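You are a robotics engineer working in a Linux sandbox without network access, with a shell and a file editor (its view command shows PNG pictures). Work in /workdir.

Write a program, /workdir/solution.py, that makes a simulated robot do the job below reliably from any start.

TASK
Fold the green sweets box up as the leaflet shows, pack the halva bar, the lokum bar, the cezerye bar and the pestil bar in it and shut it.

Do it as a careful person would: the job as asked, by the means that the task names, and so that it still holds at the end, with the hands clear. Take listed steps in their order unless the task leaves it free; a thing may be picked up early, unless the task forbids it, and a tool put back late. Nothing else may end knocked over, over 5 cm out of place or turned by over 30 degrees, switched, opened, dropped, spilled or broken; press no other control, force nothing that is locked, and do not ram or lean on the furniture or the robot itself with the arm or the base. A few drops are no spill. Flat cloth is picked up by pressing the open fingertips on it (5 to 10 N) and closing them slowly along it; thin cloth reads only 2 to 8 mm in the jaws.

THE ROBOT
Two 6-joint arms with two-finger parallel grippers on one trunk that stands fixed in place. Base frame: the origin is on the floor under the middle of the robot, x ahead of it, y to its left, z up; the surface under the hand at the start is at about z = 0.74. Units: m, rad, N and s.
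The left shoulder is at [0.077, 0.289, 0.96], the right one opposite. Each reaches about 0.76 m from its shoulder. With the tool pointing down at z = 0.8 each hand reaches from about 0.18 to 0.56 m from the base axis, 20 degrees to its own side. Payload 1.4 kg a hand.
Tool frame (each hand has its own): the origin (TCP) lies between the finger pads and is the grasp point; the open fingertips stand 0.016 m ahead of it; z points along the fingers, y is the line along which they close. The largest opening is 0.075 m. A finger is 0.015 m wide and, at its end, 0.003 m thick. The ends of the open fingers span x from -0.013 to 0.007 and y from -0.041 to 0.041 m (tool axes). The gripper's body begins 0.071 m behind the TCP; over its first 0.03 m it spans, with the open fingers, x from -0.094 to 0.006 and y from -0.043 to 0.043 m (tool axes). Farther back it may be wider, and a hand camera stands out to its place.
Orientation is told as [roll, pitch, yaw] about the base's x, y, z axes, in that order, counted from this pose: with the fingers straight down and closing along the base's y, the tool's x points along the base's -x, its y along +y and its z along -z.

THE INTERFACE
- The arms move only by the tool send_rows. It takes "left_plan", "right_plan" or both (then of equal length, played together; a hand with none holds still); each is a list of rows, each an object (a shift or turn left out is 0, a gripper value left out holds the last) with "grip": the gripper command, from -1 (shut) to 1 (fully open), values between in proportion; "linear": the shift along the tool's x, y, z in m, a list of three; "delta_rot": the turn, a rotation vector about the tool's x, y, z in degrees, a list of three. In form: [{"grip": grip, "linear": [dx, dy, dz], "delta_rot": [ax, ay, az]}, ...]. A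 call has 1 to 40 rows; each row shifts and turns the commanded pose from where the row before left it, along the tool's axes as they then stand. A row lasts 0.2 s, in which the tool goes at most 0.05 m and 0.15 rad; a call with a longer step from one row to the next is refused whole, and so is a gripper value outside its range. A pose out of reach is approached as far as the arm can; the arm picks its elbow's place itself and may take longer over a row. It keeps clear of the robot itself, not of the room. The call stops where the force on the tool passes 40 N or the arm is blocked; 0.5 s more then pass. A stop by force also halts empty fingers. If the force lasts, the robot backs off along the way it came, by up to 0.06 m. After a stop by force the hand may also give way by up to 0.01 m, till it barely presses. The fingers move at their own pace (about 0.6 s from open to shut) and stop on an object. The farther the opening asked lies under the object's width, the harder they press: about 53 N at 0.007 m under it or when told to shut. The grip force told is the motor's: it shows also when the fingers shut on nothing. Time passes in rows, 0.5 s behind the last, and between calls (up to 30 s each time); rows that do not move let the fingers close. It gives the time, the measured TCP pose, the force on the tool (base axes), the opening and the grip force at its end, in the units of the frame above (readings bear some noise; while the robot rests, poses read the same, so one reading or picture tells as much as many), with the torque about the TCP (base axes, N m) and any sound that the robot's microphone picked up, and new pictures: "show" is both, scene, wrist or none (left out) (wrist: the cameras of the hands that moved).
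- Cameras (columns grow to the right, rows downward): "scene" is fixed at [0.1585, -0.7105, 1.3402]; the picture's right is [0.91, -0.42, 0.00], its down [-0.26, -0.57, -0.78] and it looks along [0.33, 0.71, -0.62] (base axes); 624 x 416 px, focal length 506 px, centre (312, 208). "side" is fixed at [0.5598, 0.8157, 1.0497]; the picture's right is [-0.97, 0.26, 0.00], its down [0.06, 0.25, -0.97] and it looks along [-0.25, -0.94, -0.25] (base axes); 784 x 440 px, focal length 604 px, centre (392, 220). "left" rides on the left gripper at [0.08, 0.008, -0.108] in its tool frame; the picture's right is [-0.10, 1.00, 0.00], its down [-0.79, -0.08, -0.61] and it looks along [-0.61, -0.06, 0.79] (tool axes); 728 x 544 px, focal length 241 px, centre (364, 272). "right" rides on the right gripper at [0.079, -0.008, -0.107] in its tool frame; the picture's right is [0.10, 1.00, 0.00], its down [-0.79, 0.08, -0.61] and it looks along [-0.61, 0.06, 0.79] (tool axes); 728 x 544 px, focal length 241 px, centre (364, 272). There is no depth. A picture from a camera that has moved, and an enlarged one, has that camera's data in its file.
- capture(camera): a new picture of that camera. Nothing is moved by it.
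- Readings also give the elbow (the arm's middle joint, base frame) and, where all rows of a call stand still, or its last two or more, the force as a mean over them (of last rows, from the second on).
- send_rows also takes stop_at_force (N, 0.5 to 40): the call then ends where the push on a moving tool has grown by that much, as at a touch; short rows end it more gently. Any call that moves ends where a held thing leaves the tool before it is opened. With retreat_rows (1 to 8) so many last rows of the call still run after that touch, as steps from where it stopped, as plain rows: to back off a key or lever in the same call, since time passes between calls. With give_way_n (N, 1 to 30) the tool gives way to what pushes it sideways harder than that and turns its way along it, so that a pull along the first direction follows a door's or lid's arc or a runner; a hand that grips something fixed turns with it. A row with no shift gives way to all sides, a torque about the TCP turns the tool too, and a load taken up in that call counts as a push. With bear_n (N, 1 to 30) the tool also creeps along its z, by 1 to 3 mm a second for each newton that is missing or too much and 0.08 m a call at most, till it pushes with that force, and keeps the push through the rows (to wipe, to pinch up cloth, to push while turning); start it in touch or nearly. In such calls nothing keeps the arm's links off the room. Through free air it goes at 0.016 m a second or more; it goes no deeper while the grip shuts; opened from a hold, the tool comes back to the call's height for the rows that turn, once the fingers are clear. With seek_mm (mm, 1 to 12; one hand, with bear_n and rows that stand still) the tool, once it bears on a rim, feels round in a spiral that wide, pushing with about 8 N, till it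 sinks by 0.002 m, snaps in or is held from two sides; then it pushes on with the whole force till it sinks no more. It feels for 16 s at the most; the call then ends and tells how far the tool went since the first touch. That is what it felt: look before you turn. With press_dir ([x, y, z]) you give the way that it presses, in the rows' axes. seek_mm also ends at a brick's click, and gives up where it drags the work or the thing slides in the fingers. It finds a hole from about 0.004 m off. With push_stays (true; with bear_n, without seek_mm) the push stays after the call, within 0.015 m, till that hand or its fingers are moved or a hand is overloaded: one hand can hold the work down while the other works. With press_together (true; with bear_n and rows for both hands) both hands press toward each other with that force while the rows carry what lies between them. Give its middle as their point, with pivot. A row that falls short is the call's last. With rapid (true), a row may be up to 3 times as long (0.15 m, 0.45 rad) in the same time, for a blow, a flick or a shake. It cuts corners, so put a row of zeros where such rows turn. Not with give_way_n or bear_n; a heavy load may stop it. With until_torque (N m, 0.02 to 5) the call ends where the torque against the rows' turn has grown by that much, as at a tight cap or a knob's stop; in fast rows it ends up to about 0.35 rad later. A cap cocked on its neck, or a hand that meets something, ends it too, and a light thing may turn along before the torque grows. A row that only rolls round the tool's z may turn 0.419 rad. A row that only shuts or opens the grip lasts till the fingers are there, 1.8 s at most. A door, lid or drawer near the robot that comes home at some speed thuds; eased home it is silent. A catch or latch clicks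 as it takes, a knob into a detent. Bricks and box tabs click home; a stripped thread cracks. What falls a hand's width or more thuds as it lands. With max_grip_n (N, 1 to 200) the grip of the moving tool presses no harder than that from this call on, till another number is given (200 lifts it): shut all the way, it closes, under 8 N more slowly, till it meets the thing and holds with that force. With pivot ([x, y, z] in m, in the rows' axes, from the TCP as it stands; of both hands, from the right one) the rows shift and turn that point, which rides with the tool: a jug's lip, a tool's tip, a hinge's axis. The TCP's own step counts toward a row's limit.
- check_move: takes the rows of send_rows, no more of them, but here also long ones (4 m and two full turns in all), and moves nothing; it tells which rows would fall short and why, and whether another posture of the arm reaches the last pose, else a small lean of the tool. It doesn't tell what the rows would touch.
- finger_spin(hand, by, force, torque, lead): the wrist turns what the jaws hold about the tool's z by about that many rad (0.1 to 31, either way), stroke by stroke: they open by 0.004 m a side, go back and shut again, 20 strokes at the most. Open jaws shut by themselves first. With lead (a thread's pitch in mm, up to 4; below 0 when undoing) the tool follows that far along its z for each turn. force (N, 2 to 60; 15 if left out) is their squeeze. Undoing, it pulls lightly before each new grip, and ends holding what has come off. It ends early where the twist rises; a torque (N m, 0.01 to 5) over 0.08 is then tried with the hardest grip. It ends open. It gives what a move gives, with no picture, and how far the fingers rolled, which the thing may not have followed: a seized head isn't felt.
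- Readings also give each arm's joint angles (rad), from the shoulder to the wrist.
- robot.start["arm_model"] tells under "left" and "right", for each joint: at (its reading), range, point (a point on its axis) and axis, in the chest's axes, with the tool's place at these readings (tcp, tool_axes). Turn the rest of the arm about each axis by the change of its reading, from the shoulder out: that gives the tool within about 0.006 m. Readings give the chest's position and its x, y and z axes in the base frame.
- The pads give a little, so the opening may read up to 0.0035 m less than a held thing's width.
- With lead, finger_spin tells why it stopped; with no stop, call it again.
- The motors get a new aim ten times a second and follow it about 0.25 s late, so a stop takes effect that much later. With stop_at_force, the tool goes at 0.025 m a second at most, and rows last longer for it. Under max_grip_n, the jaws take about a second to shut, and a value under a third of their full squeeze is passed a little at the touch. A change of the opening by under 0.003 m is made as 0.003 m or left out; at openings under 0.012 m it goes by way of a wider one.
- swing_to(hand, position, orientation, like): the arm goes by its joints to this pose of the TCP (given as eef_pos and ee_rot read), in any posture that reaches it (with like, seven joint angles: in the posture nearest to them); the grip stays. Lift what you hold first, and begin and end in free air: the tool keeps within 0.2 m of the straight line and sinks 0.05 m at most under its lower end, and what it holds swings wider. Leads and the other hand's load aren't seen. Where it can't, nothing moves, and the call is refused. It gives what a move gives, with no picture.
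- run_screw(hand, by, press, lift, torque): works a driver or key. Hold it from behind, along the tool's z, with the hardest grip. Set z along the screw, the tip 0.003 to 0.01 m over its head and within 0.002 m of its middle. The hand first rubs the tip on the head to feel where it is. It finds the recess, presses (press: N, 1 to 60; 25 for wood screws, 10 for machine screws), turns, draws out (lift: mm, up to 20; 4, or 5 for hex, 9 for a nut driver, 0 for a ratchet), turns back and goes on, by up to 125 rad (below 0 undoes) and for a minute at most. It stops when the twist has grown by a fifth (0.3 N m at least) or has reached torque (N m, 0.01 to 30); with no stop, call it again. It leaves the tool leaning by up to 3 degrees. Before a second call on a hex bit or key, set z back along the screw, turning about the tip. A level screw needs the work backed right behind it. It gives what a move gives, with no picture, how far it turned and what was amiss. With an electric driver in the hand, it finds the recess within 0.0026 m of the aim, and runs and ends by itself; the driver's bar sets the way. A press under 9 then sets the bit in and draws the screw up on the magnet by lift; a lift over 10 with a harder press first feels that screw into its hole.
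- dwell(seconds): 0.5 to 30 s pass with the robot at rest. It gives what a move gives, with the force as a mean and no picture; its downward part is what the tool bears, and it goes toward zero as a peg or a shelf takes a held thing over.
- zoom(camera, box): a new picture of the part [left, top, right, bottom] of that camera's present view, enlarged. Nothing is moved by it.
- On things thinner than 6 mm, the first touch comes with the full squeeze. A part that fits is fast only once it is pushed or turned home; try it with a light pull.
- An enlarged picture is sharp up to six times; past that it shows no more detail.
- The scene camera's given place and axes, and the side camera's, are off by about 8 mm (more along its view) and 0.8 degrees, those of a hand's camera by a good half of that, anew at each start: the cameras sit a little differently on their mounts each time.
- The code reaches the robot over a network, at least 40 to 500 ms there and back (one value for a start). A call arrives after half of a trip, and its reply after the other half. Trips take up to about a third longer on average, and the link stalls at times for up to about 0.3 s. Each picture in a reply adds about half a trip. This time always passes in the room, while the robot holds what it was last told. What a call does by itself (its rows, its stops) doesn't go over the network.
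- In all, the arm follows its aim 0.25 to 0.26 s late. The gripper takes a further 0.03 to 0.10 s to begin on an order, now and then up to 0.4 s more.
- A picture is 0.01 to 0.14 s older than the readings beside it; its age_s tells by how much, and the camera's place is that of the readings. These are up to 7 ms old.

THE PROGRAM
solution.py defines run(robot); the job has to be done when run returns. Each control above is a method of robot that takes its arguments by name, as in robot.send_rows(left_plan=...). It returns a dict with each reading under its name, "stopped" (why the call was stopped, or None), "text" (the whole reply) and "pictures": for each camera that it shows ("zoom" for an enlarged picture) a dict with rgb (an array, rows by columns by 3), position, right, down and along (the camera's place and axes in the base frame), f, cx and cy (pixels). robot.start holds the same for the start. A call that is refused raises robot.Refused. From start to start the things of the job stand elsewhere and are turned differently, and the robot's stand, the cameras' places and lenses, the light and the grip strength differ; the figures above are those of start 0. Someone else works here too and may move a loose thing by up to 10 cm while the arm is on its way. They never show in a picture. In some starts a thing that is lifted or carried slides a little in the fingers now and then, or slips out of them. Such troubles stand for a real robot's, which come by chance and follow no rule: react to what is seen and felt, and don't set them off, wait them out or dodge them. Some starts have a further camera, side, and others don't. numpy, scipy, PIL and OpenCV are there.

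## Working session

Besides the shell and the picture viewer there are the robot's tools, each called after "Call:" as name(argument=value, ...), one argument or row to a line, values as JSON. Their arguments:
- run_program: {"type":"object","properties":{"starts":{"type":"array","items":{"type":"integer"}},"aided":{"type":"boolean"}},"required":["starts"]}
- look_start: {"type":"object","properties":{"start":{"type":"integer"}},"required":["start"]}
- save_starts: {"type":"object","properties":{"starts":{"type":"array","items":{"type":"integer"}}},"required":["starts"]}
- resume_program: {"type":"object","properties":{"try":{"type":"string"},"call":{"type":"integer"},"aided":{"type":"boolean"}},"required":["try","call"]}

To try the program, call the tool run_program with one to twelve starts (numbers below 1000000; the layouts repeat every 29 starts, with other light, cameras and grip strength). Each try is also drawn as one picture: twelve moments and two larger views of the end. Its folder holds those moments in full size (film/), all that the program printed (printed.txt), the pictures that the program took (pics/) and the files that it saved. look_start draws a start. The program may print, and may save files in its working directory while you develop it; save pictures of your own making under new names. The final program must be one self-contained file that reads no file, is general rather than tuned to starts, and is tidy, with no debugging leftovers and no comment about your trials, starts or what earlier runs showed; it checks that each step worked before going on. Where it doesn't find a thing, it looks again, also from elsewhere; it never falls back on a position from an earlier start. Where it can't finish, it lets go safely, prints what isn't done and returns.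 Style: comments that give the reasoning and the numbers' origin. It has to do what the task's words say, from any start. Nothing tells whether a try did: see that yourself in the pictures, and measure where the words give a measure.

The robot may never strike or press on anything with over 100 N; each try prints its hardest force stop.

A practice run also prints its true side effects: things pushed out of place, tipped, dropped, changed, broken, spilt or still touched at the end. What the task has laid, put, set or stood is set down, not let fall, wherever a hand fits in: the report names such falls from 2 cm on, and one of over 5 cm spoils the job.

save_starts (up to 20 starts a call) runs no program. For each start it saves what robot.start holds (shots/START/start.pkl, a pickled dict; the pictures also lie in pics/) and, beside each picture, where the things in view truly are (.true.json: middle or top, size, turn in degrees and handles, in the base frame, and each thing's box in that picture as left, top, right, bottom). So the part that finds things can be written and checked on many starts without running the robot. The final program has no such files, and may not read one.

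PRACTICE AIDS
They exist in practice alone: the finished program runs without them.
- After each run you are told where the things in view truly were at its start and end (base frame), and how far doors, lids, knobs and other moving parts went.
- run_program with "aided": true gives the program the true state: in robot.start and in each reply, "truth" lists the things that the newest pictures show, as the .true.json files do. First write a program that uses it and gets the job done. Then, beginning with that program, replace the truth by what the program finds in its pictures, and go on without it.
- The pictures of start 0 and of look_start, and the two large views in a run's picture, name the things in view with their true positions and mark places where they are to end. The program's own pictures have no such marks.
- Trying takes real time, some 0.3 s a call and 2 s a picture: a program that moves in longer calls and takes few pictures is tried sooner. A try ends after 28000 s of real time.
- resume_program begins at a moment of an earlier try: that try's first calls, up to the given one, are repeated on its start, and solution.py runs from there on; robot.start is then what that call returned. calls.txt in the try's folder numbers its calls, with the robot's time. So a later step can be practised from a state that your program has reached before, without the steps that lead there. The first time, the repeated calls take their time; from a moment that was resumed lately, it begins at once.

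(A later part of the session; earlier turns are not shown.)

```bash
cd /workdir; cat dev/job.py
```

```text
# ---------------------------------------------------------------- doing a stroke
def observe(W, *tries):
    """Look with all cameras after a stroke. `tries` are the crease angles that it may have left, the likeliest first."""
    W.free.update(*tries)
    W.loosen(0.004, 1.5, [7 if any(n in t for t in tries) else 2 for n in HINGES])
    views = look(W, W.cameras, tries or ({},))
    note('  now', mm(W.box.pos[:2], 0), round(W.box.yaw), ' '.join(f'{k} {v:.0f}' for k, v in W.box.ang.items() if abs(v) > 2))
    return views

def approach(W, stroke, spots=(), may_slide=True, **options):
    """Bring the hands to a stroke, look once more and go up to the card. Gives the hand, the variant and its steps."""
    h, i = get_ready(W, stroke, spots, may_slide)
    look_again(W, h)
    steps = stroke.steps(W.box, i)
    move(W, h, steps[:2], **options)
    settle(W, h, steps[1])
    return h, i, steps

def back_off(W, h):
    """Leave whatever the fingers touch: let it go, then up and back along them."""
    hand = W.hands[h]
    here = hand.key()
    if hand.load is NO_LOAD and hand.width > 0.002:
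        here.opening = min(hand.width + 0.012, OPEN)
    else:
        here.opening = hand.opening
    for key in here.off(0), here.off(0.012 * UP), here.off(0.03 * UP - 0.02 * here.R[:, 2]):
        move(W, h, [key])

def perform(W, stroke, spots=(), may_slide=True, **options):
    """Do a stroke, or as much of it as will go. Gives the last step that was reached."""
    h, _, steps = approach(W, stroke, spots, may_slide, **options)
    hand, part = W.hands[h], []
    for key, after in zip(steps[2:-2], steps[3:]):
        part.append(key)
        if key.least or after is steps[-2] or (key.into is None) != (after.into is None):
            if not (move if key.into is None else partial(drive, snaps=True))(W, h, part, **options) or hand.width < key.least:
                note('BAIL', mm(hand.width))
                p, R = hand.true()
                back_off(W, h)
                return min(part, key=lambda k: np.linalg.norm(k.p - p) + 0.1 * np.linalg.norm(k.R - R))
            part = []
    if not move(W, h, steps[-2:], **options):
        back_off(W, h)
    return steps[-1]

# ---------------------------------------------------------------- folding
def floor_spots(xs, ys):
    return [(x, y, 1.5) for y in ys for x in xs]
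# Where the other hand may hold the box down.
MIDDLE = floor_spots((0, 35, -35), (0,)) + floor_spots((0,), (30, -30)) + floor_spots((60, -60), (20, -20))
REAR = floor_spots((0, 35, -35), (40, 55, 20))
LID = floor_spots((0, 30, -30), (150, 170, 130))
WINGS = floor_spots((0, 30, -30), (185, 165))
RIM = [(x, -65, 46.4) for x in (0, 30, -30, 60, -60)]

# For each panel that starts flat on the table: points of its cut edge to lift it by, and the bearing of that edge.
EDGES = {'inner': ([(x, -159.9) for x in (0, 15, -15)], -90), 'flap': ([(x, 271) for x in (0, 30, -30, 55, -55)], 90)}
# For each panel that is folded by pushing: where to push, how far, where to hold, and the forces that carry and crush it.
BENDS = {'flap': ([(x, 262) for x in (0, 30, -30, 55, -55)], 130, LID, 4, 0)}
for t, s in SIDES:
    EDGES['side' + t] = [(s * 141.5, y) for y in (0, 25, -25, 45, -45)], 90 - 90 * s
    EDGES['wing' + t] = [(s * 129.1, y) for y in (185, 170, 200)], 90 - 90 * s
    BENDS['side' + t] = [(s * 131, 0)], 143, floor_spots((0, -s * 30, s * 25, -s * 60), (0, 12, -12)), 4, 24
    BENDS['wing' + t] = [(s * 120, y) for y in (185, 170, 200)], 160, WINGS, 4, 0
    BENDS['fear' + t] = [(s * 113, -110)], 158, MIDDLE, 0, 0
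    BENDS['bear' + t] = [(s * 113, 105)], 158, MIDDLE, 0, 0

def lies_flat(W, name):
    """Whether a panel's edge is too low for a fingertip to get under it. One that won't come higher is tried all the same."""
    stubborn = W.tries[name + ' edge'] >= 2 * (W.tries['front' if name == 'inner' else name] + 1)
    return name in EDGES and W.box.local(W.box.at(*EDGES[name][0][0], 0, name))[2] < (5.5 if stubborn else 7.2)

def scoop(W, name):
    # The front's cut edge is two creases away from the finger that presses, and these share the bend.
    shares, rise = ({'top': 0.55, 'inner': 0.45}, 64) if name == 'inner' else ({name: 1}, 52)
    perform(W, scoop_stroke(W.box, shares, name, *EDGES[name], rise), max_grip_n=16)
    observe(W, *[{n: W.box.ang[n] + share * kept for n, share in shares.items()} for kept in (17, 0, 8, 28)])

def bend_stroke(box, name):
    spots, peak, _, carry, crush = BENDS[name]
    there = [*np.linspace(box.ang[name], peak, int((peak - box.ang[name]) / 8) + 2), peak, peak]
    back = np.linspace(peak, keeps(peak) - 3, 4)[1:]
    return push_stroke(box, name, spots, *([{name: a} for a in part] for part in (there, back)), carry, crush)

def bend(W, name):
    """Fold a panel far past the right angle, so that it is near that when it has sprung back."""
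    before, kept = W.box.ang[name], keeps(BENDS[name][1]) + 3 * (BENDS[name][4] > 0)
    perform(W, bend_stroke(W.box, name), RIM if W.box.ang['back'] + W.box.ang['lid'] > 12 else BENDS[name][2])
    def state(a):
        # A side that is crushed flat has its ears bent back by the panels that lie beside it.
        ears = [n for n in EARS if PANELS[n]['parent'] == name and W.box.ang[n] < 20]
        return {name: a, **{n: min(W.box.ang[n], np.interp(a, (79, 87), (0, -33))) for n in ears}}
    observe(W, *map(state, [kept, *np.arange(kept - 6, min(before, kept - 6) - 12, -13)]))

def straighten(W, name):
    """A crease keeps some degrees of the way it was last moved, so a side that was pushed outward is pinched upright once more."""
    perform(W, slide_stroke(W.box, np.zeros((1, 3)), name), max_grip_n=10)
    observe(W, {name: W.box.ang[name] + 4})

def raise_front(W):
    start = np.array([W.box.ang[n] for n in ROLL])
    def state(a):
        give = np.interp(a - start[0], (0, 12, 40, 92), (0, 11, 25, 36))
        return dict(zip(ROLL, (a, start[1] + 0.55 * give, start[2] + 0.45 * give)))
    there = [state(a) for a in (*np.linspace(start[0], max(24, start[0]), 7), *np.linspace(max(24, start[0]), 94, 11)[1:], 94)]
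    back = [state(80), state(65), state(50), dict(zip(ROLL, (45, start[1] + 5, start[2])))]
    perform(W, push_stroke(W.box, 'inner', [(x, -134) for x in (0, 20, -20)], there, back, 4.0, touching=ROLL), MIDDLE)
    observe(W, *[dict(zip(ROLL, (front, max(start[1], top), max(start[2], inner)))) for front in (38, 24, 10) for top, inner in ((38, 0), (14, 30))])

def curl(W):
    """Where the front wall has given way instead of the inner one, that is pushed over again, nearer to its edge."""
    start = [W.box.ang[n] for n in ROLL]
    there = [*np.linspace(start, (86, 14, 30), 7), *np.linspace((86, 14, 30), (90, 24, 64), 7)[1:], (90, 24, 64)]
    back = (80, 15, 45), (62, 10, 36), (45, 8, 32)
    perform(W, push_stroke(W.box, 'inner', [(x, -148) for x in (0, 20, -20)], *([dict(zip(ROLL, a)) for a in part] for part in (there, back)), touching=ROLL), REAR)
    observe(W, *[dict(zip(ROLL, a)) for a in ((48, 10, 34), (48, 35, 8), start)])

LOCKED = {'front': 89.3, 'top': 90.5, 'inner': 89, 'side+': 89.5, 'side-': 89.5, 'fear+': 90, 'fear-': 90}
SPRUNG = [dict(zip(ROLL, a)) for a in ((52, 25, 62), (52, 56, 50), (52, 55, 30), (46, 38, 15), (42, 33, 4))]
def roll(W):
    stroke, before = roll_stroke(W.box), W.clicks
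    h, i, _ = approach(W, stroke, REAR, max_grip_n=25)
    parts, caught = stroke.parts(W.box, i), False
    W.pin({'fear+': 89, 'fear-': 89})
    def do(part):
        for key in parts[part]:
            move(W, h, [key])
        note('  ', part, mm(W.hands[h].width))
    if drive(W, h, parts['push']):
        do('pinch')
        caught = W.hands[h].width > 0.005
    if caught:
        # The double wall is 10 mm thick.
        do('press' if W.hands[h].width < 0.0135 else 'unbend')
        do('leave')
    else:
        back_off(W, h)
    note('CLICKS', W.clicks - before)
    observe(W, *([LOCKED] + SPRUNG if W.clicks > before else SPRUNG + [LOCKED]))

def seat(W):
    perform(W, seat_stroke(W.box))
    observe(W, LOCKED, *SPRUNG)

# ---------------------------------------------------------------- packing
PLACES = (-60, -20, 20, 60)      # across the box: four bars of 32 mm leave 8 mm for each finger

def free_places(W):
    """The places that are left when each packed bar has been given the one nearest to it."""
    places = list(PLACES)
    for x in W.packed.values():
        places.remove(min(places, key=lambda place: abs(place - x)))
    return places

def sort_bar(W, name, bar):
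    """A bar that is seen with both ends between the walls is packed; any other is still to be fetched."""
    ends = W.box.local(bar[0] + np.outer((-1, 1), BAR[0] * bar[1][:, 0]))[:, :2]
    note('  laid', np.round(ends).tolist())
    # The floor reaches from the double wall at -58 mm to the back wall's crease at 67 mm.
    if np.all(np.abs(ends - (0, 6)) < (90, 65)):
        W.packed[name] = ends[:, 0].mean()
    else:
        W.things[name] = bar

def seek(W, name):
    """Find a bar anew, from where the hands are or from above."""
    for place in None, (28, 0.3, 0.3), (0, 0.3, 0.3), (0, 0.27, 0.15):
        if place:
            overview(W, *place)
        find_bars(W, observe(W), [name])
        if name in W.things:
            return sort_bar(W, name, W.things.pop(name))
    raise Trouble(f'the {name} bar was not found')

def picks(W, name, bar):
    """For each hand the ease of all variants of taking a bar, and the jaws' opening for it."""
    # Wide jaws forgive more; narrow ones fit in where the bar lies close to something.
    for opening in 0.068, 0.044:
        pick = pick_stroke(W.box, name, bar, opening)
        pick.failed = W.tried
        limit = {h: np.zeros(len(pick.cost)) for h in HANDS}
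        for worth, h, i in sum((pick.rate(W, h, W.box, most=400) for h in HANDS), []):
            limit[h][i] = worth + pick.cost[i]
        if max(map(max, limit.values())) > 0.3:
            break
    return limit, opening

def rated(W, put, limit):
    """The worth of the best variant that suits both a pick and a put, with its hand and number."""
    put.limit = limit
    return pair(W, put, W.box, ())[:3]

def halfway(W, name, limit, put):
    """A put on a free part of the table from which a bar can be taken on to the box, and the worth of the harder move."""
    bar, best = W.things[name][0], (-9, None)
    others = [b for n, b in W.things.items() if n != name] + [block(W.box.at(0, 100), (0.13, 0.172, 0.05), W.box.R)]
    spots = bar + RNG.normal(0, 0.09, (400, 3)) * [1, 1, 0] + [0.7 * (0.38 - bar[0]), 0, 0]
    free = np.min([block_gap(spots, 0, b) for b in others], 0) > 0.07
    for spot in [p for p in spots[free] if cv2.pointPolygonTest(W.table, p[:2].tolist(), False) > 0][:25]:
        yaw = RNG.uniform(-90, 90)
        first = put_stroke(W.box, W.box.local(spot), yaw - W.box.yaw - 90)
        worth = rated(W, first, limit)[0]
        if worth > best[0]:
            worth = min(worth, rated(W, put, picks(W, name, block(spot, BAR, Rz(yaw)))[0])[0])
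            best = max(best, (worth, first), key=lambda o: o[0])
        if best[0] > 0.5:
            break
    return best

def pack(W, name):
    if name not in W.things:
        seek(W, name)
    if name in W.packed:
        return
    limit, opening = picks(W, name, W.things[name])
    puts = {x: put_stroke(W.box, (x, 3, 11)) for x in free_places(W)}
    # Far places are filled first, while there is still a choice.
    x = max(puts, key=lambda x: min(rated(W, puts[x], limit)[0], 0.6) + W.box.at(x, 0)[0])
    put = puts[x]
    worth, h, i, _ = choose(W, put)
    if worth < 0.25:
        better, first = halfway(W, name, limit, put)
        if better > worth + 0.15:
            x, put, (worth, h, i) = None, first, rated(W, first, limit)
    if h is None:
        make_room(W, name)
        raise Trouble(f'the {name} bar is out of reach')
    note('PACK', name, x, h, BAR_SIDE[i], BAR_ASKEW[i], BAR_TILT[i], opening)
    let_go(W, other(h))
    park(W, other(h), sweep(W, h, put.steps(W.box, i)))
    carry(W, h, i, name, opening, put)
    check_bar(W, h, name, x)

def make_room(W, name):
    """Slide the box away from a bar."""
    outline = W.box.frames()
    outline = outline[1][E_PANEL] + apply(outline[0][E_PANEL], E_POINT) - W.box.pos
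    def gap(d):
        return min(block_gap(W.box.pos + [*d[:2], 0] + outline @ Rz(d[2]).T, 0, W.things[name]).min(), 0.1) - 0.2 * np.hypot(*d[:2])
    for d in sorted(RNG.normal(0, 1, (60, 3)) * [0.04, 0.06, 20], key=gap, reverse=True):
        if slide_path(W, d) is not None and pair(W, slide_stroke(W.box, slide_path(W, d)), W.box, ())[0] > 0.4:
            return slide(W, d)

def carry(W, h, i, name, opening, put):
    hand, bar = W.hands[h], W.things[name]
    top = pick_stroke(W.box, name, bar, opening).steps(W.box, i)[0]
    travel(W, h, (top.p, top.R), opening)
    # The bar is taken as the hand's own camera sees it, and only if it is still there.
    seen, match = find_bar(name, snap(W, [h]), bar[0][:2], (0.05, 0.05), taken_by(W, name))
    turn = (np.degrees(lg(seen[1] @ bar[1].T)[2]) + 90) % 180 - 90
    note('  near', mm(seen[0] - bar[0], 0), round(turn), round(float(match), 2))
    if match < 0.42 or np.linalg.norm(seen[0] - bar[0]) > 0.03 or abs(turn) > 20:
        del W.things[name]
        if match > 0.6:
            sort_bar(W, name, seen)
        raise Trouble(f'the {name} bar has moved')
    pick = pick_stroke(W.box, name, block(seen[0], BAR, Rz(turn) @ bar[1]), opening).steps(W.box, i)
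    for key in pick[1:3]:
        move(W, h, [key])
        settle(W, h, key)
    # Sweets keep a dent from about 7 N on.
    W.play({}, {h: 0.0}, rest=8, max_grip_n=6)
    note('  grip', mm(hand.width), W.last[h + '_grip_force'])
    del W.things[name]
    W.tried.append((h, top.R))
    def keep_hold(went=True):
        # A bar reads 32 mm across, or 19 mm if it has come to stand on its edge.
        if not (went and 0.014 < hand.width < 0.037):
            hand.load = NO_LOAD
            back_off(W, h)
            raise Trouble(f'the {name} bar is not in the jaws')
    keep_hold()
    # Slowly at first: a bar sets itself straight in the jaws as it leaves the table, and under a light grip they are slow to follow.
    keep_hold(move(W, h, pick[4:5], step=0.0015) and move(W, h, pick[5:]))
    hand.load = np.c_[GRASP + np.outer(np.array([-0.03, 0, 0.03]) - BAR_ALONG[i], BAR_AXES[i][0]), [0.021] * 3]
    try:
        top = put.steps(W.box, i)[0]
        travel(W, h, (top.p, top.R), hand.width)
        look_again(W, h)
    except Trouble:
        keep_hold(not W.slipped)
        travel(W, h, (pick[-1].p, pick[-1].R), hand.width)
        set_down(W, h, pick[4], pick[3], pick[2:0:-1])
        raise
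    note('  grip', mm(hand.width), W.last[h + '_grip_force'])
    steps = put.steps(W.box, i)
    keep_hold(move(W, h, steps[1:3]))
    settle(W, h, steps[2])
    keep_hold()
    set_down(W, h, steps[3], steps[4], steps[5:])

def set_down(W, h, above, down, away):
    move(W, h, [above])
    settle(W, h, above)
    move(W, h, [down.plus(-2 * UP)])
    W.hands[h].load = NO_LOAD
    W.play({}, {h: away[0].opening})
    move(W, h, away[1:])

def check_bar(W, h, name, x):
    """See where a bar has come to lie. At its place `x` in the box it is partly hidden, so a poorer match will do."""
    bar, match = find_bar(name, observe(W), W.hands[h].tip()[:2], (0.06, 0.06), taken_by(W, name))
    note('  match', round(float(match), 2))
    if match > (0.3 if x is not None and np.linalg.norm(W.box.local(bar[0])[:2] - (x, 3)) < 20 else 0.42):
        sort_bar(W, name, bar)

# ---------------------------------------------------------------- shutting
def lift_lid(W):
    perform(W, lift_stroke(W.box, 78), RIM, max_grip_n=8)
    observe(W, *[{'back': back, 'lid': lid} for back, lid in ((19, 8), (29, 5), (10, 7), (0, 0))])

def raise_stroke(box):
    total = box.ang['back'] + box.ang['lid']
    there = [lid_over(box, t) for t in np.linspace(total, 135, int((135 - total) / 8) + 2)]
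    back = [{'back': b, 'lid': l} for b, l in ((80, 38), (66, 30), (54, 22), (45, 16))]
    return push_stroke(box, 'lid', [(x, 220) for x in (0, 25, -25)], there, back, touching=('flap',))

def raise_lid(W):
    """Pushed over from behind, the lid stays steep enough for a finger to reach its middle."""
    perform(W, raise_stroke(W.box), RIM)
    observe(W, *[{'back': back, 'lid': lid} for back, lid in ((47, 20), (47, 8), (35, 12), (24, 8), (14, 7))])

LAST_DEGREES = (146, 151, *TUCKING[3:], 170, 173, 176, 180)
def shut_stroke(box):
    total = box.ang['back'] + box.ang['lid']
    totals = [*np.linspace(total, 140, int(abs(140 - total) / 8) + 2), *LAST_DEGREES]
    stroke = push_stroke(box, 'lid', [(x, 168) for x in (0, 25, -25)], [lid_over(box, t) for t in totals], [])
    stroke.held, stroke.helper = stroke.held - len(LAST_DEGREES), tuck_stroke(box)
    return stroke

def tuck(W, h, lid, flap):
    """Hand h brings the lid down through the steps `lid` while the other one goes through `flap`."""
    hand, g = W.hands[h], other(h)
    def lid_against(total, force, most=7):
        # The finger on the lid takes the other's push, and presses enough for friction to carry that.
        key = lid[total].plus(-force * (W.box.R[:, 1] + 0.7 * UP))
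        key.into = lid[total].into
        drive(W, h, [key], most, keep=True)
    drive(W, h, [lid[151], lid[155]])
    for key in flap[:2]:
        move(W, g, [key])
        settle(W, g, key)
    for total, key in zip(TUCKING, flap[2:]):
        move(W, g, [key])
        # A flap that has landed on the wall buckles from about 9 N.
        lid_against(total, key.push[:3] @ W.box.R[:, 1], 5)
    W.loosen(0.008, 3)
    observe(W, *[{'back': 90, 'lid': l, 'flap': f} for l, f in ((76, 118), (74, 95), (74, 70), (62, 118), (45, 70))]); peek(W)
    if W.box.ang['flap'] < 90:
        # Going on would press the flap flat, and then it would be too stiff to be tucked in at all.
        move(W, g, flap[-4:])
        raise Trouble('the flap has missed the box')
    if np.linalg.norm(hand.extra) > 2.7:
        # The wings catch on the sides, and take about 8 N to get in; until then the flap has to be held.
        note('  caught', np.round(hand.extra, 1))
        lid_against(173, key.push[:3] @ W.box.R[:, 1], 11)
    note('  tucked lag', mm(W.box.R.T @ (lid[167].p + lid[167].R @ TIP - hand.tip()), 0), np.round(hand.push[:3], 1))
    for total, key in zip((170, 173, 176, 180), flap[-4:]):
        lid_against(total, 0)
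        move(W, g, [key])

SHUT = {'back': 88, 'lid': 91, 'flap': 88}
def shut(W):
    """One hand pushes the lid over and down. The other holds the box at first, and then tucks the flap in."""
    stroke, was = shut_stroke(W.box), dict(W.box.ang)
    h, i, steps = approach(W, stroke, RIM)
    hand, g, n = W.hands[h], other(h), len(steps) - 2 - len(LAST_DEGREES)
    try:
        if not drive(W, h, steps[2:n + 1]):
            raise Trouble('the lid got away')
        W.box = W.box.with_(steps[n].box.ang)
        let_go(W, g)
        for worth, _, k in stroke.helper.rate(W, g, W.box, mate=sweep(W, h, steps[n:-5]))[:40:8]:
            first = stroke.helper.steps(W.box, k)[0]
            way = find_way(W, g, (first.p, first.R), 0.0)
            if way is not None:
                break
        else:
            raise Trouble('no way to the flap')
        note('TUCK', round(worth, 2), k)
        follow_way(W, g, way, 0.0)
        W.loosen(0.008, 3)
        observe(W, {'back': 90, 'lid': 54, 'flap': was['flap']}, {'back': 84, 'lid': 54})
        # The finger lies on the lid, so whatever gap the two seem to have is an error that stays.
        p, R = hand.true()
        gap = ((p + SHUT_EDGES @ R.T - W.box.at(0, 170, -1.5, 'lid')) @ normal(W.box, 'lid')).min()
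        note('MISS', mm(gap))
        lid = dict(zip(LAST_DEGREES, stroke.steps(W.box, i)[n:]))
        for key in lid.values():
            key.p = key.p - np.clip(gap, -0.006, 0.006) * key.into
        tuck(W, h, lid, tuck_stroke(W.box).steps(W.box, k))
        W.loosen(0.008, 3)
        observe(W, SHUT, {'back': 90, 'lid': 85, 'flap': 45}); peek(W)
        if W.box.ang['flap'] < 65:
            raise Trouble('the flap is outside')
        down = hand.key()
        down.opening = 0.0
        move(W, h, [down.off(0).plus(-f * UP) for f in (3, 6, 6, 6, 3, 1)])
        move(W, h, [down.off(z * UP) for z in (0.004, 0.008, 0.015, 0.03, 0.07)])
    except Trouble as trouble:
        note('TROUBLE', trouble)
        let_go(W, g)
        # The finger gives way to the lid as it springs back.
        move(W, h, [key.off(0) for key in steps[n:n - 7:-1]])
        back_off(W, h)
    W.loosen(0.01, 4)
    observe(W, SHUT, *[{'back': b, 'lid': l, 'flap': f} for b, l, f in ((55, 54, was['flap']), (75, 58, 50), (52, 36, was['flap']), (88, 70, was['flap']), (47, 20, was['flap']))])

def press_lid(W):
    """A lid that has risen again is pressed down until its flap meets the floor."""
    there = [{'lid': a} for a in np.linspace(W.box.ang['lid'], 182 - W.box.ang['back'], 5)]
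    perform(W, push_stroke(W.box, 'lid', [(x, 200) for x in (0, 30, -30)], there, there[-1:], crush=5, touching=NAMES))
    observe(W, SHUT, {})

# ---------------------------------------------------------------- the job
def next_step(W):
    """The first thing that is still to be done, in the leaflet's order: its name and how to do it. None at the end."""
    box, angle = W.box, W.box.ang
    def short(name, wanted):
        """A crease that won't keep its angle after two tries is left at a little less."""
        return angle[name] < wanted - 2 * max(W.tries[name] - 1, 0)
    def fold(name):
        return (name + ' edge', partial(scoop, W, name)) if lies_flat(W, name) else (name, partial(bend, W, name))
    def ease_of(name):
        lifted = box.with_({name: max(angle[name], 14)})
        return pair(W, bend_stroke(lifted, name), lifted, MIDDLE)[0] + 0.3 * (not lies_flat(W, name))
    if min(angle['front'], (angle['top'] + angle['inner']) / 2) < 80:
        # Once its ears are in, a side can't be pushed past upright any more.
        sides = ['side' + t for t, _ in SIDES if short('side' + t, 81 if max(angle['fear' + t], angle['bear' + t]) < 40 else 60)]
        if sides:
            return fold(max(sides, key=ease_of) if len(sides) > 1 else sides[0])
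        # An ear that stands out by more than 6 degrees jams the wall that has to rise past it.
        for name in EARS:
            if name in W.free and short(name, 84) or W.tries[name] == 0:
                return fold(name)
        for name in 'side+', 'side-':
            if angle[name] < 80 and W.tries[name + ' upright'] <= W.tries['roll'] // 2 + W.tries['curl']:
                return name + ' upright', partial(straighten, W, name)
        if lies_flat(W, 'inner'):
            return fold('inner')
        if short('front', 28):
            return 'front', partial(raise_front, W)
        # The inner wall rolls over, rather than the front wall in, only if its creases have been broken in.
        return ('curl', partial(curl, W)) if angle['top'] + angle['inner'] < 32 and W.tries['curl'] < 2 else ('roll', partial(roll, W))
    if (W.clicks < 2 or angle['top'] < 81) and W.tries['seat'] < 2:
        return 'seat', partial(seat, W)
    W.pin(LOCKED)
    over = angle['back'] + angle['lid']
    if over < 12:
        for name, wanted in ('bear+', 85), ('bear-', 85), ('flap', 55), ('wing+', 85), ('wing-', 85):
            if short(name, wanted):
                return fold(name)
        for name in BARS:
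            if name not in W.packed:
                return name, partial(pack, W, name)
        return 'lift', partial(lift_lid, W)
    for name in 'wing+', 'wing-':
        # A wing that stands out this far lands on the side wall.
        if over < 120 and short(name, 79):
            return fold(name)
    if over < 50:
        return 'raise', partial(raise_lid, W)
    if over < 160 or angle['flap'] < 70:
        return 'shut', partial(shut, W)
    return ('press', partial(press_lid, W)) if over < (177 if W.tries['press'] < 2 else 173) else None

def clear_hands(W):
    """Take both hands off the box and back; one that is hemmed in waits for the other."""
    waiting = list(HANDS)
    for h in HANDS:
        let_go(W, h)
    for turn in range(4):
        for h in waiting[:]:
            try:
                if turn > 1:
                    back_off(W, h)
                park(W, h, slope=6 if turn < 3 else 2)
                waiting.remove(h)
            except Trouble:
                pass

MOST_TRIES = 9
def work(W):
    step, tried = next_step(W), defaultdict(list)
    while step:
        name, action = step
        if W.tries[name] == MOST_TRIES:
            raise Trouble(f'the step "{name}" has failed again and again')
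        W.tried = tried[name]
        W.tries[name] += 1
        begun(W, name)
        try:
            action()
        except Trouble as trouble:
            note('TROUBLE', trouble)
            clear_hands(W)
            W.loosen(0.006, 2, 5)
            observe(W)
        step = next_step(W)
```

```bash
cd /workdir; cat dev/fold.py | head -300
```

```text
# ---------------------------------------------------------------- a fingertip on a panel
def _finger_edges():
    """Points along the four long edges of a finger: x, y from the pad, z."""
    up = np.r_[np.arange(0, 0.016, 0.001), np.arange(0.016, 0.047, 0.002)]
    thick = 0.0025 + 0.17 * up + 0.25 * np.maximum(up - 0.026, 0)
    front, rear = 0 * up + 0.006, -0.0053 - 0.85 * up
    return np.concatenate([np.c_[x, y, TIP[2] - up] for x, y in ((front, 0 * up), (front, thick), (rear, 0 * up), (rear, 0.0013 + thick / 2))])
FINGER_EDGES = _finger_edges()
SHUT_EDGES = np.r_[FINGER_EDGES, FINGER_EDGES * [1, -1, 1]]

def within(name, uv):
    """Whether points in the flat blank's axes lie on a panel (its convex hull)."""
    ring = cv2.convexHull(PANELS[name]['outline'].astype(np.float32))[:, 0].astype(float)
    t = np.roll(ring, -1, 0) - ring
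    return np.all(uv @ np.c_[t[:, 1], -t[:, 0]].T <= np.sum(ring * np.c_[t[:, 1], -t[:, 0]], 1) + 1e-7, -1)

def normal(box, name, face=-1):
    return face * box.frames()[0][NAMES.index(name)][:, 2]

def way_off(box, name, face=-1):
    """The way off a panel's face: along its normal, but never down into the table."""
    away = normal(box, name, face)
    away[2] = max(away[2], 0)
    return away / np.linalg.norm(away)

def touch(box, name, spot, R, opening, face=-1, finger=None):
    """TCP places, one for each R, at which a fingertip lies on a face of a panel (-1: the box's outside) at `spot` (mm).
    Where the finger's shank meets the panel's edge first, it stays that much short.
    `finger` is the side (+-1 along the tool's y) of the one that touches, if the jaws are open.
    Also gives the places of contact in the flat blank's axes."""
    Rs, ts = box.frames()
    Rp, t = Rs[NAMES.index(name)], ts[NAMES.index(name)]
    if finger is None:
        rays, tip = SHUT_EDGES @ R.transpose(0, 2, 1), R @ TIP
    else:
        side = np.stack([1 + 0 * finger, finger, 1 + 0 * finger], -1)[:, None]
        rays = ((FINGER_EDGES + [0, opening / 2, 0]) * side) @ R.transpose(0, 2, 1)
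        tip = R @ TIP + R[..., 1] * finger[:, None] * opening / 2
    p = box.at(*spot, 0, name) - tip
    # The tip stays a centimetre under the panel's highest edge, so that this can't slip off it.
    brim = (PANELS[name]['outline'] @ Rp[2, :2]).max() + t[2]
    away = way_off(box, name, face)
    p[:, 2] = np.maximum(np.minimum(p[:, 2], brim - 0.010 - 0.1 * min(brim - TABLE, 0.04) + 0.022 * away[2] - tip[:, 2]), box.pos[2] - rays[..., 2].min(1))
    local, d = (p[:, None] + rays - t) @ Rp, away @ Rp
    shift = (face * CARD / 2 - local[..., 2]) / d[2]
    hits = local[..., :2] + shift[..., None] * d[:2]
    shift = np.where(within(name, hits), shift, 0)
    return p + shift.max(1)[:, None] * away, hits[np.arange(len(p)), shift.argmax(1)]

def lever(name, uv):
    """How far points of a panel are from its crease."""
    x, y, _ = PANELS[name]['axis']
    return np.abs((uv - PANELS[name]['pivot'][:2]) @ [-y, x])

# A crease bent this far (degrees) ... keeps this much; past about 115 degrees it is crushed and keeps more.
PEAKS, KEPT = (0, 12, 42, 106, 138, 160), (0, 0, 17, 56, 78, 90)
def keeps(peak):
    return np.interp(peak, PEAKS, KEPT)

def turns(angles, axis):
    return rv(np.radians(angles)[:, None] * np.eye(3)[axis])

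# ---------------------------------------------------------------- strokes
def joined(parts):
    return sum(parts.values(), []) if isinstance(parts, dict) else parts

class Stroke:
    """A move in many variants. keys(box, k) lists its steps for the variants k, in named parts if it has any; the first
    and last are in free air. `touching` names the panels that the fingers are meant to meet."""
    def __init__(self, box, keys, cost, touching):
        steps = joined(keys(box, np.arange(len(cost))))
        self.box, self.keys, self.touching = box, keys, touching
        self.limit = dict.fromkeys(HANDS, 2.0)     # the ease that something else allows each hand and variant
        self.held = len(steps)                     # for how many steps the other hand holds the box
        self.helper = None                         # the stroke that it does after that
        self.failed = []                           # the hand and its axes in each try that has failed
        self.cost = cost + np.max([s.cost + 0 * cost for s in steps], 0)
        hardest = np.argmax([np.abs(s.push).max() for s in steps])
        farthest = np.argmax([np.abs(s.p - steps[1].p).mean() for s in steps])
        self.samples = [steps[i] for i in sorted({*np.linspace(0, len(steps) - 1, 9).astype(int), 1, hardest, farthest})]
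        # How well the hand clears the box itself is the same wherever the box lies.
        self.bound = np.full(len(cost), 1.3)
        for s in self.samples:
            k, balls = np.flatnonzero(self.bound > 0), hand_balls(s.opening)
            if len(k):
                c = s.p[k, None] + balls[:, :3] @ s.R[k].transpose(0, 2, 1)
                self.bound[k] = np.minimum(self.bound[k], clearance(c, balls[:, 3], panel_blocks(s.box), touching))
    def rate(self, W, h, box, quick=False, most=60, mate=NOBODY):
        """The best variants for a hand, with their ease less their cost; reach sifts them before clearance does."""
        samples = [s if box is self.box else s.carried(self.box, box) for s in (self.samples[2::3] if quick else self.samples)]
        score = np.minimum(self.bound, self.limit[h])
        # An arm's errors go with its posture, so after a failure the hand had better come turned by 30 degrees or more.
        R = self.axes(box)
        cost = self.cost + 0.15 * min(len(self.failed), 3) * sum(np.exp(-2 * np.sum((R - Q) ** 2, (1, 2))) for g, Q in self.failed if g == h)
        k = np.flatnonzero(score > 0.15)
        score = score[k]
        for step in ('reach', 'clearance'):
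            for s in samples:
                if len(k):
                    new = (W.hands[h].chain.ik(s.p[k], s.R[k])[1] - 0.03) / 0.2 if step == 'reach' else ease(W, h, s.p[k], s.R[k], s.opening, s.box, mate, self.touching, 0.1, s.push[k])
                    score = np.minimum(score, new)
                    k, score = k[score > 0.15], score[score > 0.15]
            if step == 'reach' and mate is not NOBODY and len(k):
                s = samples[len(samples) // 2]
                score = np.minimum(score, ease(W, h, s.p[k], s.R[k], s.opening, s.box, mate, self.touching, 0.1, s.push[k]))
                k, score = k[score > 0.15], score[score > 0.15]
            order = np.argsort(cost[k] - score)
            if step == 'reach':
                order = order[:150:3] if quick else order[:400]
            k, score = k[order], score[order]
        return [(worth, h, i) for worth, i in zip(score - cost[k], k[:most])]
    def axes(self, box):
        """The hand's axes in each variant as it sets to work."""
        return box.R @ self.box.R.T @ self.samples[2].R
    def steps(self, box, i):
        return [s.one() for s in joined(self.keys(box, np.array([i])))]
    def parts(self, box, i):
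        return {name: [s.one() for s in part] for name, part in self.keys(box, np.array([i])).items()}

def sweep(W, h, steps):
    """The balls of an arm along a stroke."""
    return shape_of(W, h, [steps[j] for j in np.linspace(0, len(steps) - 1, 11).astype(int)])

def press_poses(W, h, places, states, mate, force):
    """Poses of the shut fingers on these places (listed best first), best first, each with its worth."""
    i, lean, toward, spin = grid(np.arange(len(places)), (12, 26, 38, 50), np.arange(0, 360, 30), np.arange(0, 360, 24))
    R = leaning(lean, toward, spin)
    p = np.array(places)[i] - apply(R, lowest_corner(R))
    cost = 0.002 * lean + 0.02 * i
    _, room, joints = W.hands[h].chain.ik(p, R)
    score = np.minimum((room - 0.03) / 0.2, 1.3)
    if len(mate[0]):
        # Crossed arms lock each other in: each wrist has to keep to its own side of the other.
        apart = (joints[:, 1, 1, None] - mate[0][:, 4 - ARM_BALLS, 1]) * (1 if h == 'left' else -1)
        score = np.minimum(score, 0.4 + apart.min(1) / 0.1)
    for box, who in [(states[0], (mate[0][::max(1, len(mate[0]) - 1)], [], mate[2]))] + [(b, NOBODY) for b in states[1:]] + [(states[0], mate)]:
        k = np.flatnonzero(score > 0.15)
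        k = k[np.argsort((cost - score)[k])]
        if who is mate:
            score[k[150:]], k = 0, k[:150]
        if len(k):
            score[k] = np.minimum(score[k], ease(W, h, p[k], R[k], 0.0, box, who, ROLL * int(places[0][2] > TABLE + 0.02), floor=0.15, push=np.r_[-force * UP, 0, 0, 0]))
    return [(score[k] - cost[k], (p[k], R[k])) for k in np.argsort(cost - score)[:4] if score[k] > 0.15]

def look_again(W, h):
    """A last look from a hand before it touches the box; if that has been moved, the stroke has to be planned anew."""
    before = W.box
    W.loosen(0.002, 1)
    look(W, [h])
    if max(np.linalg.norm(W.box.at(0, y) - before.at(0, y)) for y in (-100, 100)) > 0.025:
        raise Trouble('the box has moved')

def press(W, h, pose):
    """Come down on the box from just above, looking first, and keep it pressed on the table."""
    before = W.box
    look_again(W, h)
    p, R = carried(pose, before, W.box)
    move(W, h, [Key(p + 0.004 * UP, R)] + [Key(p, R, loads=[(-u * HOLD * UP, TIP)]) for u in (0.2, 0.6, 1)])
    W.hands[h].holds = True

HOLD = 14.0
def pair(W, stroke, box, spots):
    """The best hand and variant for a stroke with the box at this place, and poses for the other hand on the spots."""
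    options = sorted(sum((stroke.rate(W, h, box) for h in HANDS), []), reverse=True)
    best = -9, None, None, None
    for worth, h, i in options[:1] + options[2:40:7]:
        if worth < best[0] + 0.15:
            break
        if not spots:
            return worth, h, i, None
        steps = stroke.steps(box, i)
        if stroke.helper:
            worth = min(worth, max(stroke.helper.rate(W, other(h), box, mate=sweep(W, h, steps[stroke.held - 2:-5])), default=(-9,))[0])
        steps = steps[:stroke.held]
        states = [steps[j].box for j in np.linspace(0, len(steps) - 4, 6).astype(int)]
        poses = press_poses(W, other(h), [box.at(*s) for s in spots], states, sweep(W, h, steps), HOLD)
        if poses and min(worth, poses[0][0]) > best[0]:
            best = min(worth, poses[0][0]), h, i, poses
    return best

# ---------------------------------------------------------------- sliding the box to where a stroke is easy
def shifted(box, d):
    """The box moved by x, y (m) and turned (degrees)."""
    return Box(box.pos + [d[0], d[1], 0], Rz(d[2]) @ box.R, box.ang)

def slide_path(W, d):
    """The steps of a slide, which turns the box before, while or after shifting it, or None. The box must
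    meet nothing on the way, and its floor must stay where the table is known to be."""
    Rs, ts = W.box.frames()
    rim = (ts[E_PANEL] + apply(Rs[E_PANEL], E_POINT))[::3] - W.box.pos
    end = shifted(W.box, d)
    if any(cv2.pointPolygonTest(W.table, end.at(x, y)[:2].tolist(), False) < 0 for x in (-90, 90) for y in (-60, 60)):
        return None
    for corner in np.array([np.array(d) / 2, (d[0], d[1], 0), (0, 0, d[2])]):
        path = np.concatenate([np.linspace(a, b, int(np.abs((b - a) / [0.02, 0.02, 7]).max()) + 2) for a, b in ((0 * corner, corner), (corner, d))])
        points = np.array([W.box.pos + [x, y, 0] + rim @ Rz(turn).T for x, y, turn in path])
        gap = np.min([block_gap(points, 0, b).min(1) for b in (TRUNK['plate'], TRUNK['column'], *W.things.values())], 0)
        if gap.min() >= min(0.012, gap[0] - 0.001):
            return path
    return None

def handles(box):
    """Places where the jaws can pinch a standing wall: panel, spot and the bearing of its outside."""
    out = [('side' + t, (s * 120, y), 90 - 90 * s) for t, s in SIDES for y in (0, -30, 30) if box.ang['side' + t] > 55]
    return out + [('front', (x, -90), -90) for x in (0, -40, 40) if min(box.ang[n] for n in ('front', 'top', 'inner')) > 80]

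def drag_stroke(box, path):
    """The open fingertips press on the floor and take the box along, since they grip it twice as well as the table does."""
    out, side, flip = grid(np.arange(0, 180, 20), np.arange(-40, 41, 10), (90, -90))
    R_all = turns(out, 2) @ turns(side, 0) @ turns(flip, 2) @ R0
    def keys(box, k):
        def key(d, press, ahead=np.zeros(3)):
            b = shifted(box, d)
            R, pull = b.R @ R_all[k], 0.3 * ahead * [1, 1, 0] / (np.linalg.norm(ahead[:2]) + 0.001)
            return Key(b.at(0, 0, 1.5) - apply(R, lowest_corner(R) * [1, 0, 1]), R, 0.06, b, [(press * (pull - UP), TIP)])
        on = [key(path[0], press) for press in (2, 6, 12)] + [key(b, 12, b - a) for a, b in zip(path, path[1:])] + [key(path[-1], press) for press in (8, 2)]
        return [on[0].off(z * UP) for z in (0.025, 0.005)] + on + [on[-1].off(z * UP) for z in (0.006, 0.03)]
    return Stroke(box, keys, 0.003 * np.abs(side), ())

def slide_stroke(box, path, only=None):
    """The jaws pinch a wall and take the box along, lifted a little so that they don't press it on the table."""
    grips = [g for g in handles(box) if only in (None, g[0])]
    if not grips:
        return drag_stroke(box, path)
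    j, side, flip = grid(np.arange(len(grips)), np.arange(-40, 41, 10), (90, -90))
    out = np.array([g[2] for g in grips])[j]
    R_all = turns(out, 2) @ turns(side, 0) @ turns(flip, 2) @ R0
    def keys(box, k):
        def key(d, lift, opening):
            b = shifted(box, d)
            R = b.R @ R_all[k]
            return Key(np.array([b.at(*spot, 0, name) for name, spot, _ in grips])[j[k]] + lift * UP - R @ TIP, R, max(opening, 0.004), b, ask=opening)
        first = [key(path[0], 0.05, 0.034), key(path[0], 0, 0.034)] + [key(path[0], 0, 0)] * 5
        return first + [key(d, 0.004, 0) for d in path] + [key(path[-1], 0, 0)] + [key(path[-1], z, 0.034) for z in (0, 0, 0.05)]
    return Stroke(box, keys, 0.003 * np.abs(side) + 0.03 * (j % 3 > 0), [g[0] for g in grips] + ['top', 'inner'])

def better_place(W, stroke, spots, now):
    """The slide that makes a stroke easiest for the least effort, or None; found by sampling ever closer round the best."""
    def effort(d):
        return 0.1 + 1.2 * np.hypot(d[0], d[1]) + 0.002 * abs(d[2])
    found = []
    for spread in (1, 1.5, 0.5, 0.3):
        middle = max(found)[1] if found and spread < 1 else np.r_[(np.array([0.38, 0]) - W.box.pos[:2]) / 2, 0]
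        tries = middle + spread * RNG.normal(0, 1, (200, 3)) * [0.04, 0.06, 30]
        for d in itertools.islice((d for d in tries if slide_path(W, d) is not None), 20):
            b = shifted(W.box, d)
            worths = [max(stroke.rate(W, h, b, True), default=(-1,))[0] for h in HANDS]
            if stroke.helper:
                worths = np.minimum(worths, [max(stroke.helper.rate(W, other(h), b, True), default=(-1,))[0] for h in HANDS])
            if spots:
                far = [np.linalg.norm(b.pos[:2] - W.hands[other(h)].chain.foot[:2]) for h in HANDS]
                worths = np.minimum(worths, (0.64 - np.array(far)) / 0.1)
            found.append((min(max(worths), 1.0) - effort(d), tuple(d)))
    guesses, slides = map(np.array, zip(*found, (-9, (0, 0, 0))))
    best, worth, d = (now, None), now, slides[-1]
    for _ in range(20):
        # The guesses leave out how the two arms hinder each other, so round a place that has proved poor they count for less.
        guesses -= np.exp(-np.sum(((slides - d) / (0.05, 0.05, 20)) ** 2, 1)) * np.maximum(guesses - max(worth, -0.2), 0)
        if guesses.max() < best[0] + 0.1:
            break
        d = slides[guesses.argmax()]
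        worth = min(pair(W, stroke, shifted(W.box, d), spots)[0], pair(W, slide_stroke(W.box, slide_path(W, d)), W.box, ())[0] + 0.4, 1.0) - effort(d)
        if worth > max(best[0], -1):
            best = worth, d
    return best[1]

def slide(W, d):
    reached = perform(W, slide_stroke(W.box, slide_path(W, d)), may_slide=False, max_grip_n=20)
    W.box = reached.box.with_(W.box.ang)
    W.loosen(0.008, 3)
    observe(W)

def choose(W, stroke, spots=(), may_slide=True):
    """As `pair`, after sliding the box to a better place if that pays."""
    worth, h, i, poses = pair(W, stroke, W.box, spots)
    for _ in range(3):
        d = better_place(W, stroke, spots, worth) if may_slide and worth < 0.55 else None
        if d is None:
            break
        note('SLIDE', round(worth, 2), np.round(d, 3))
        slide(W, d)
        worth, h, i, poses = pair(W, stroke, W.box, spots)
        if worth > 0.4:
            break
    note('READY', str(h), i, round(worth, 2))
    return worth, h, i, poses

def get_ready(W, stroke, spots=(), may_slide=True):
    """Bring one hand to the stroke's start and set the other on the floor at one of the spots. Gives hand and variant."""
    stroke.failed = W.tried[:] if may_slide else []
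    _, h, i, poses = choose(W, stroke, spots, may_slide)
    if h is None:
        raise Trouble('out of reach')
    if may_slide:
        W.tried.append((h, stroke.axes(W.box)[i]))
    g, steps = other(h), stroke.steps(W.box, i)[:stroke.held]
    holder, mate = W.hands[g], sweep(W, h, steps)
    p, R = holder.true()
    stays = min(ease(W, g, p[None] + 0.004 * UP, R[None], holder.width, s.box, mate, ROLL * int(p[2] > TABLE + 0.04), push=holder.push)[0] for s in steps[::4])
```

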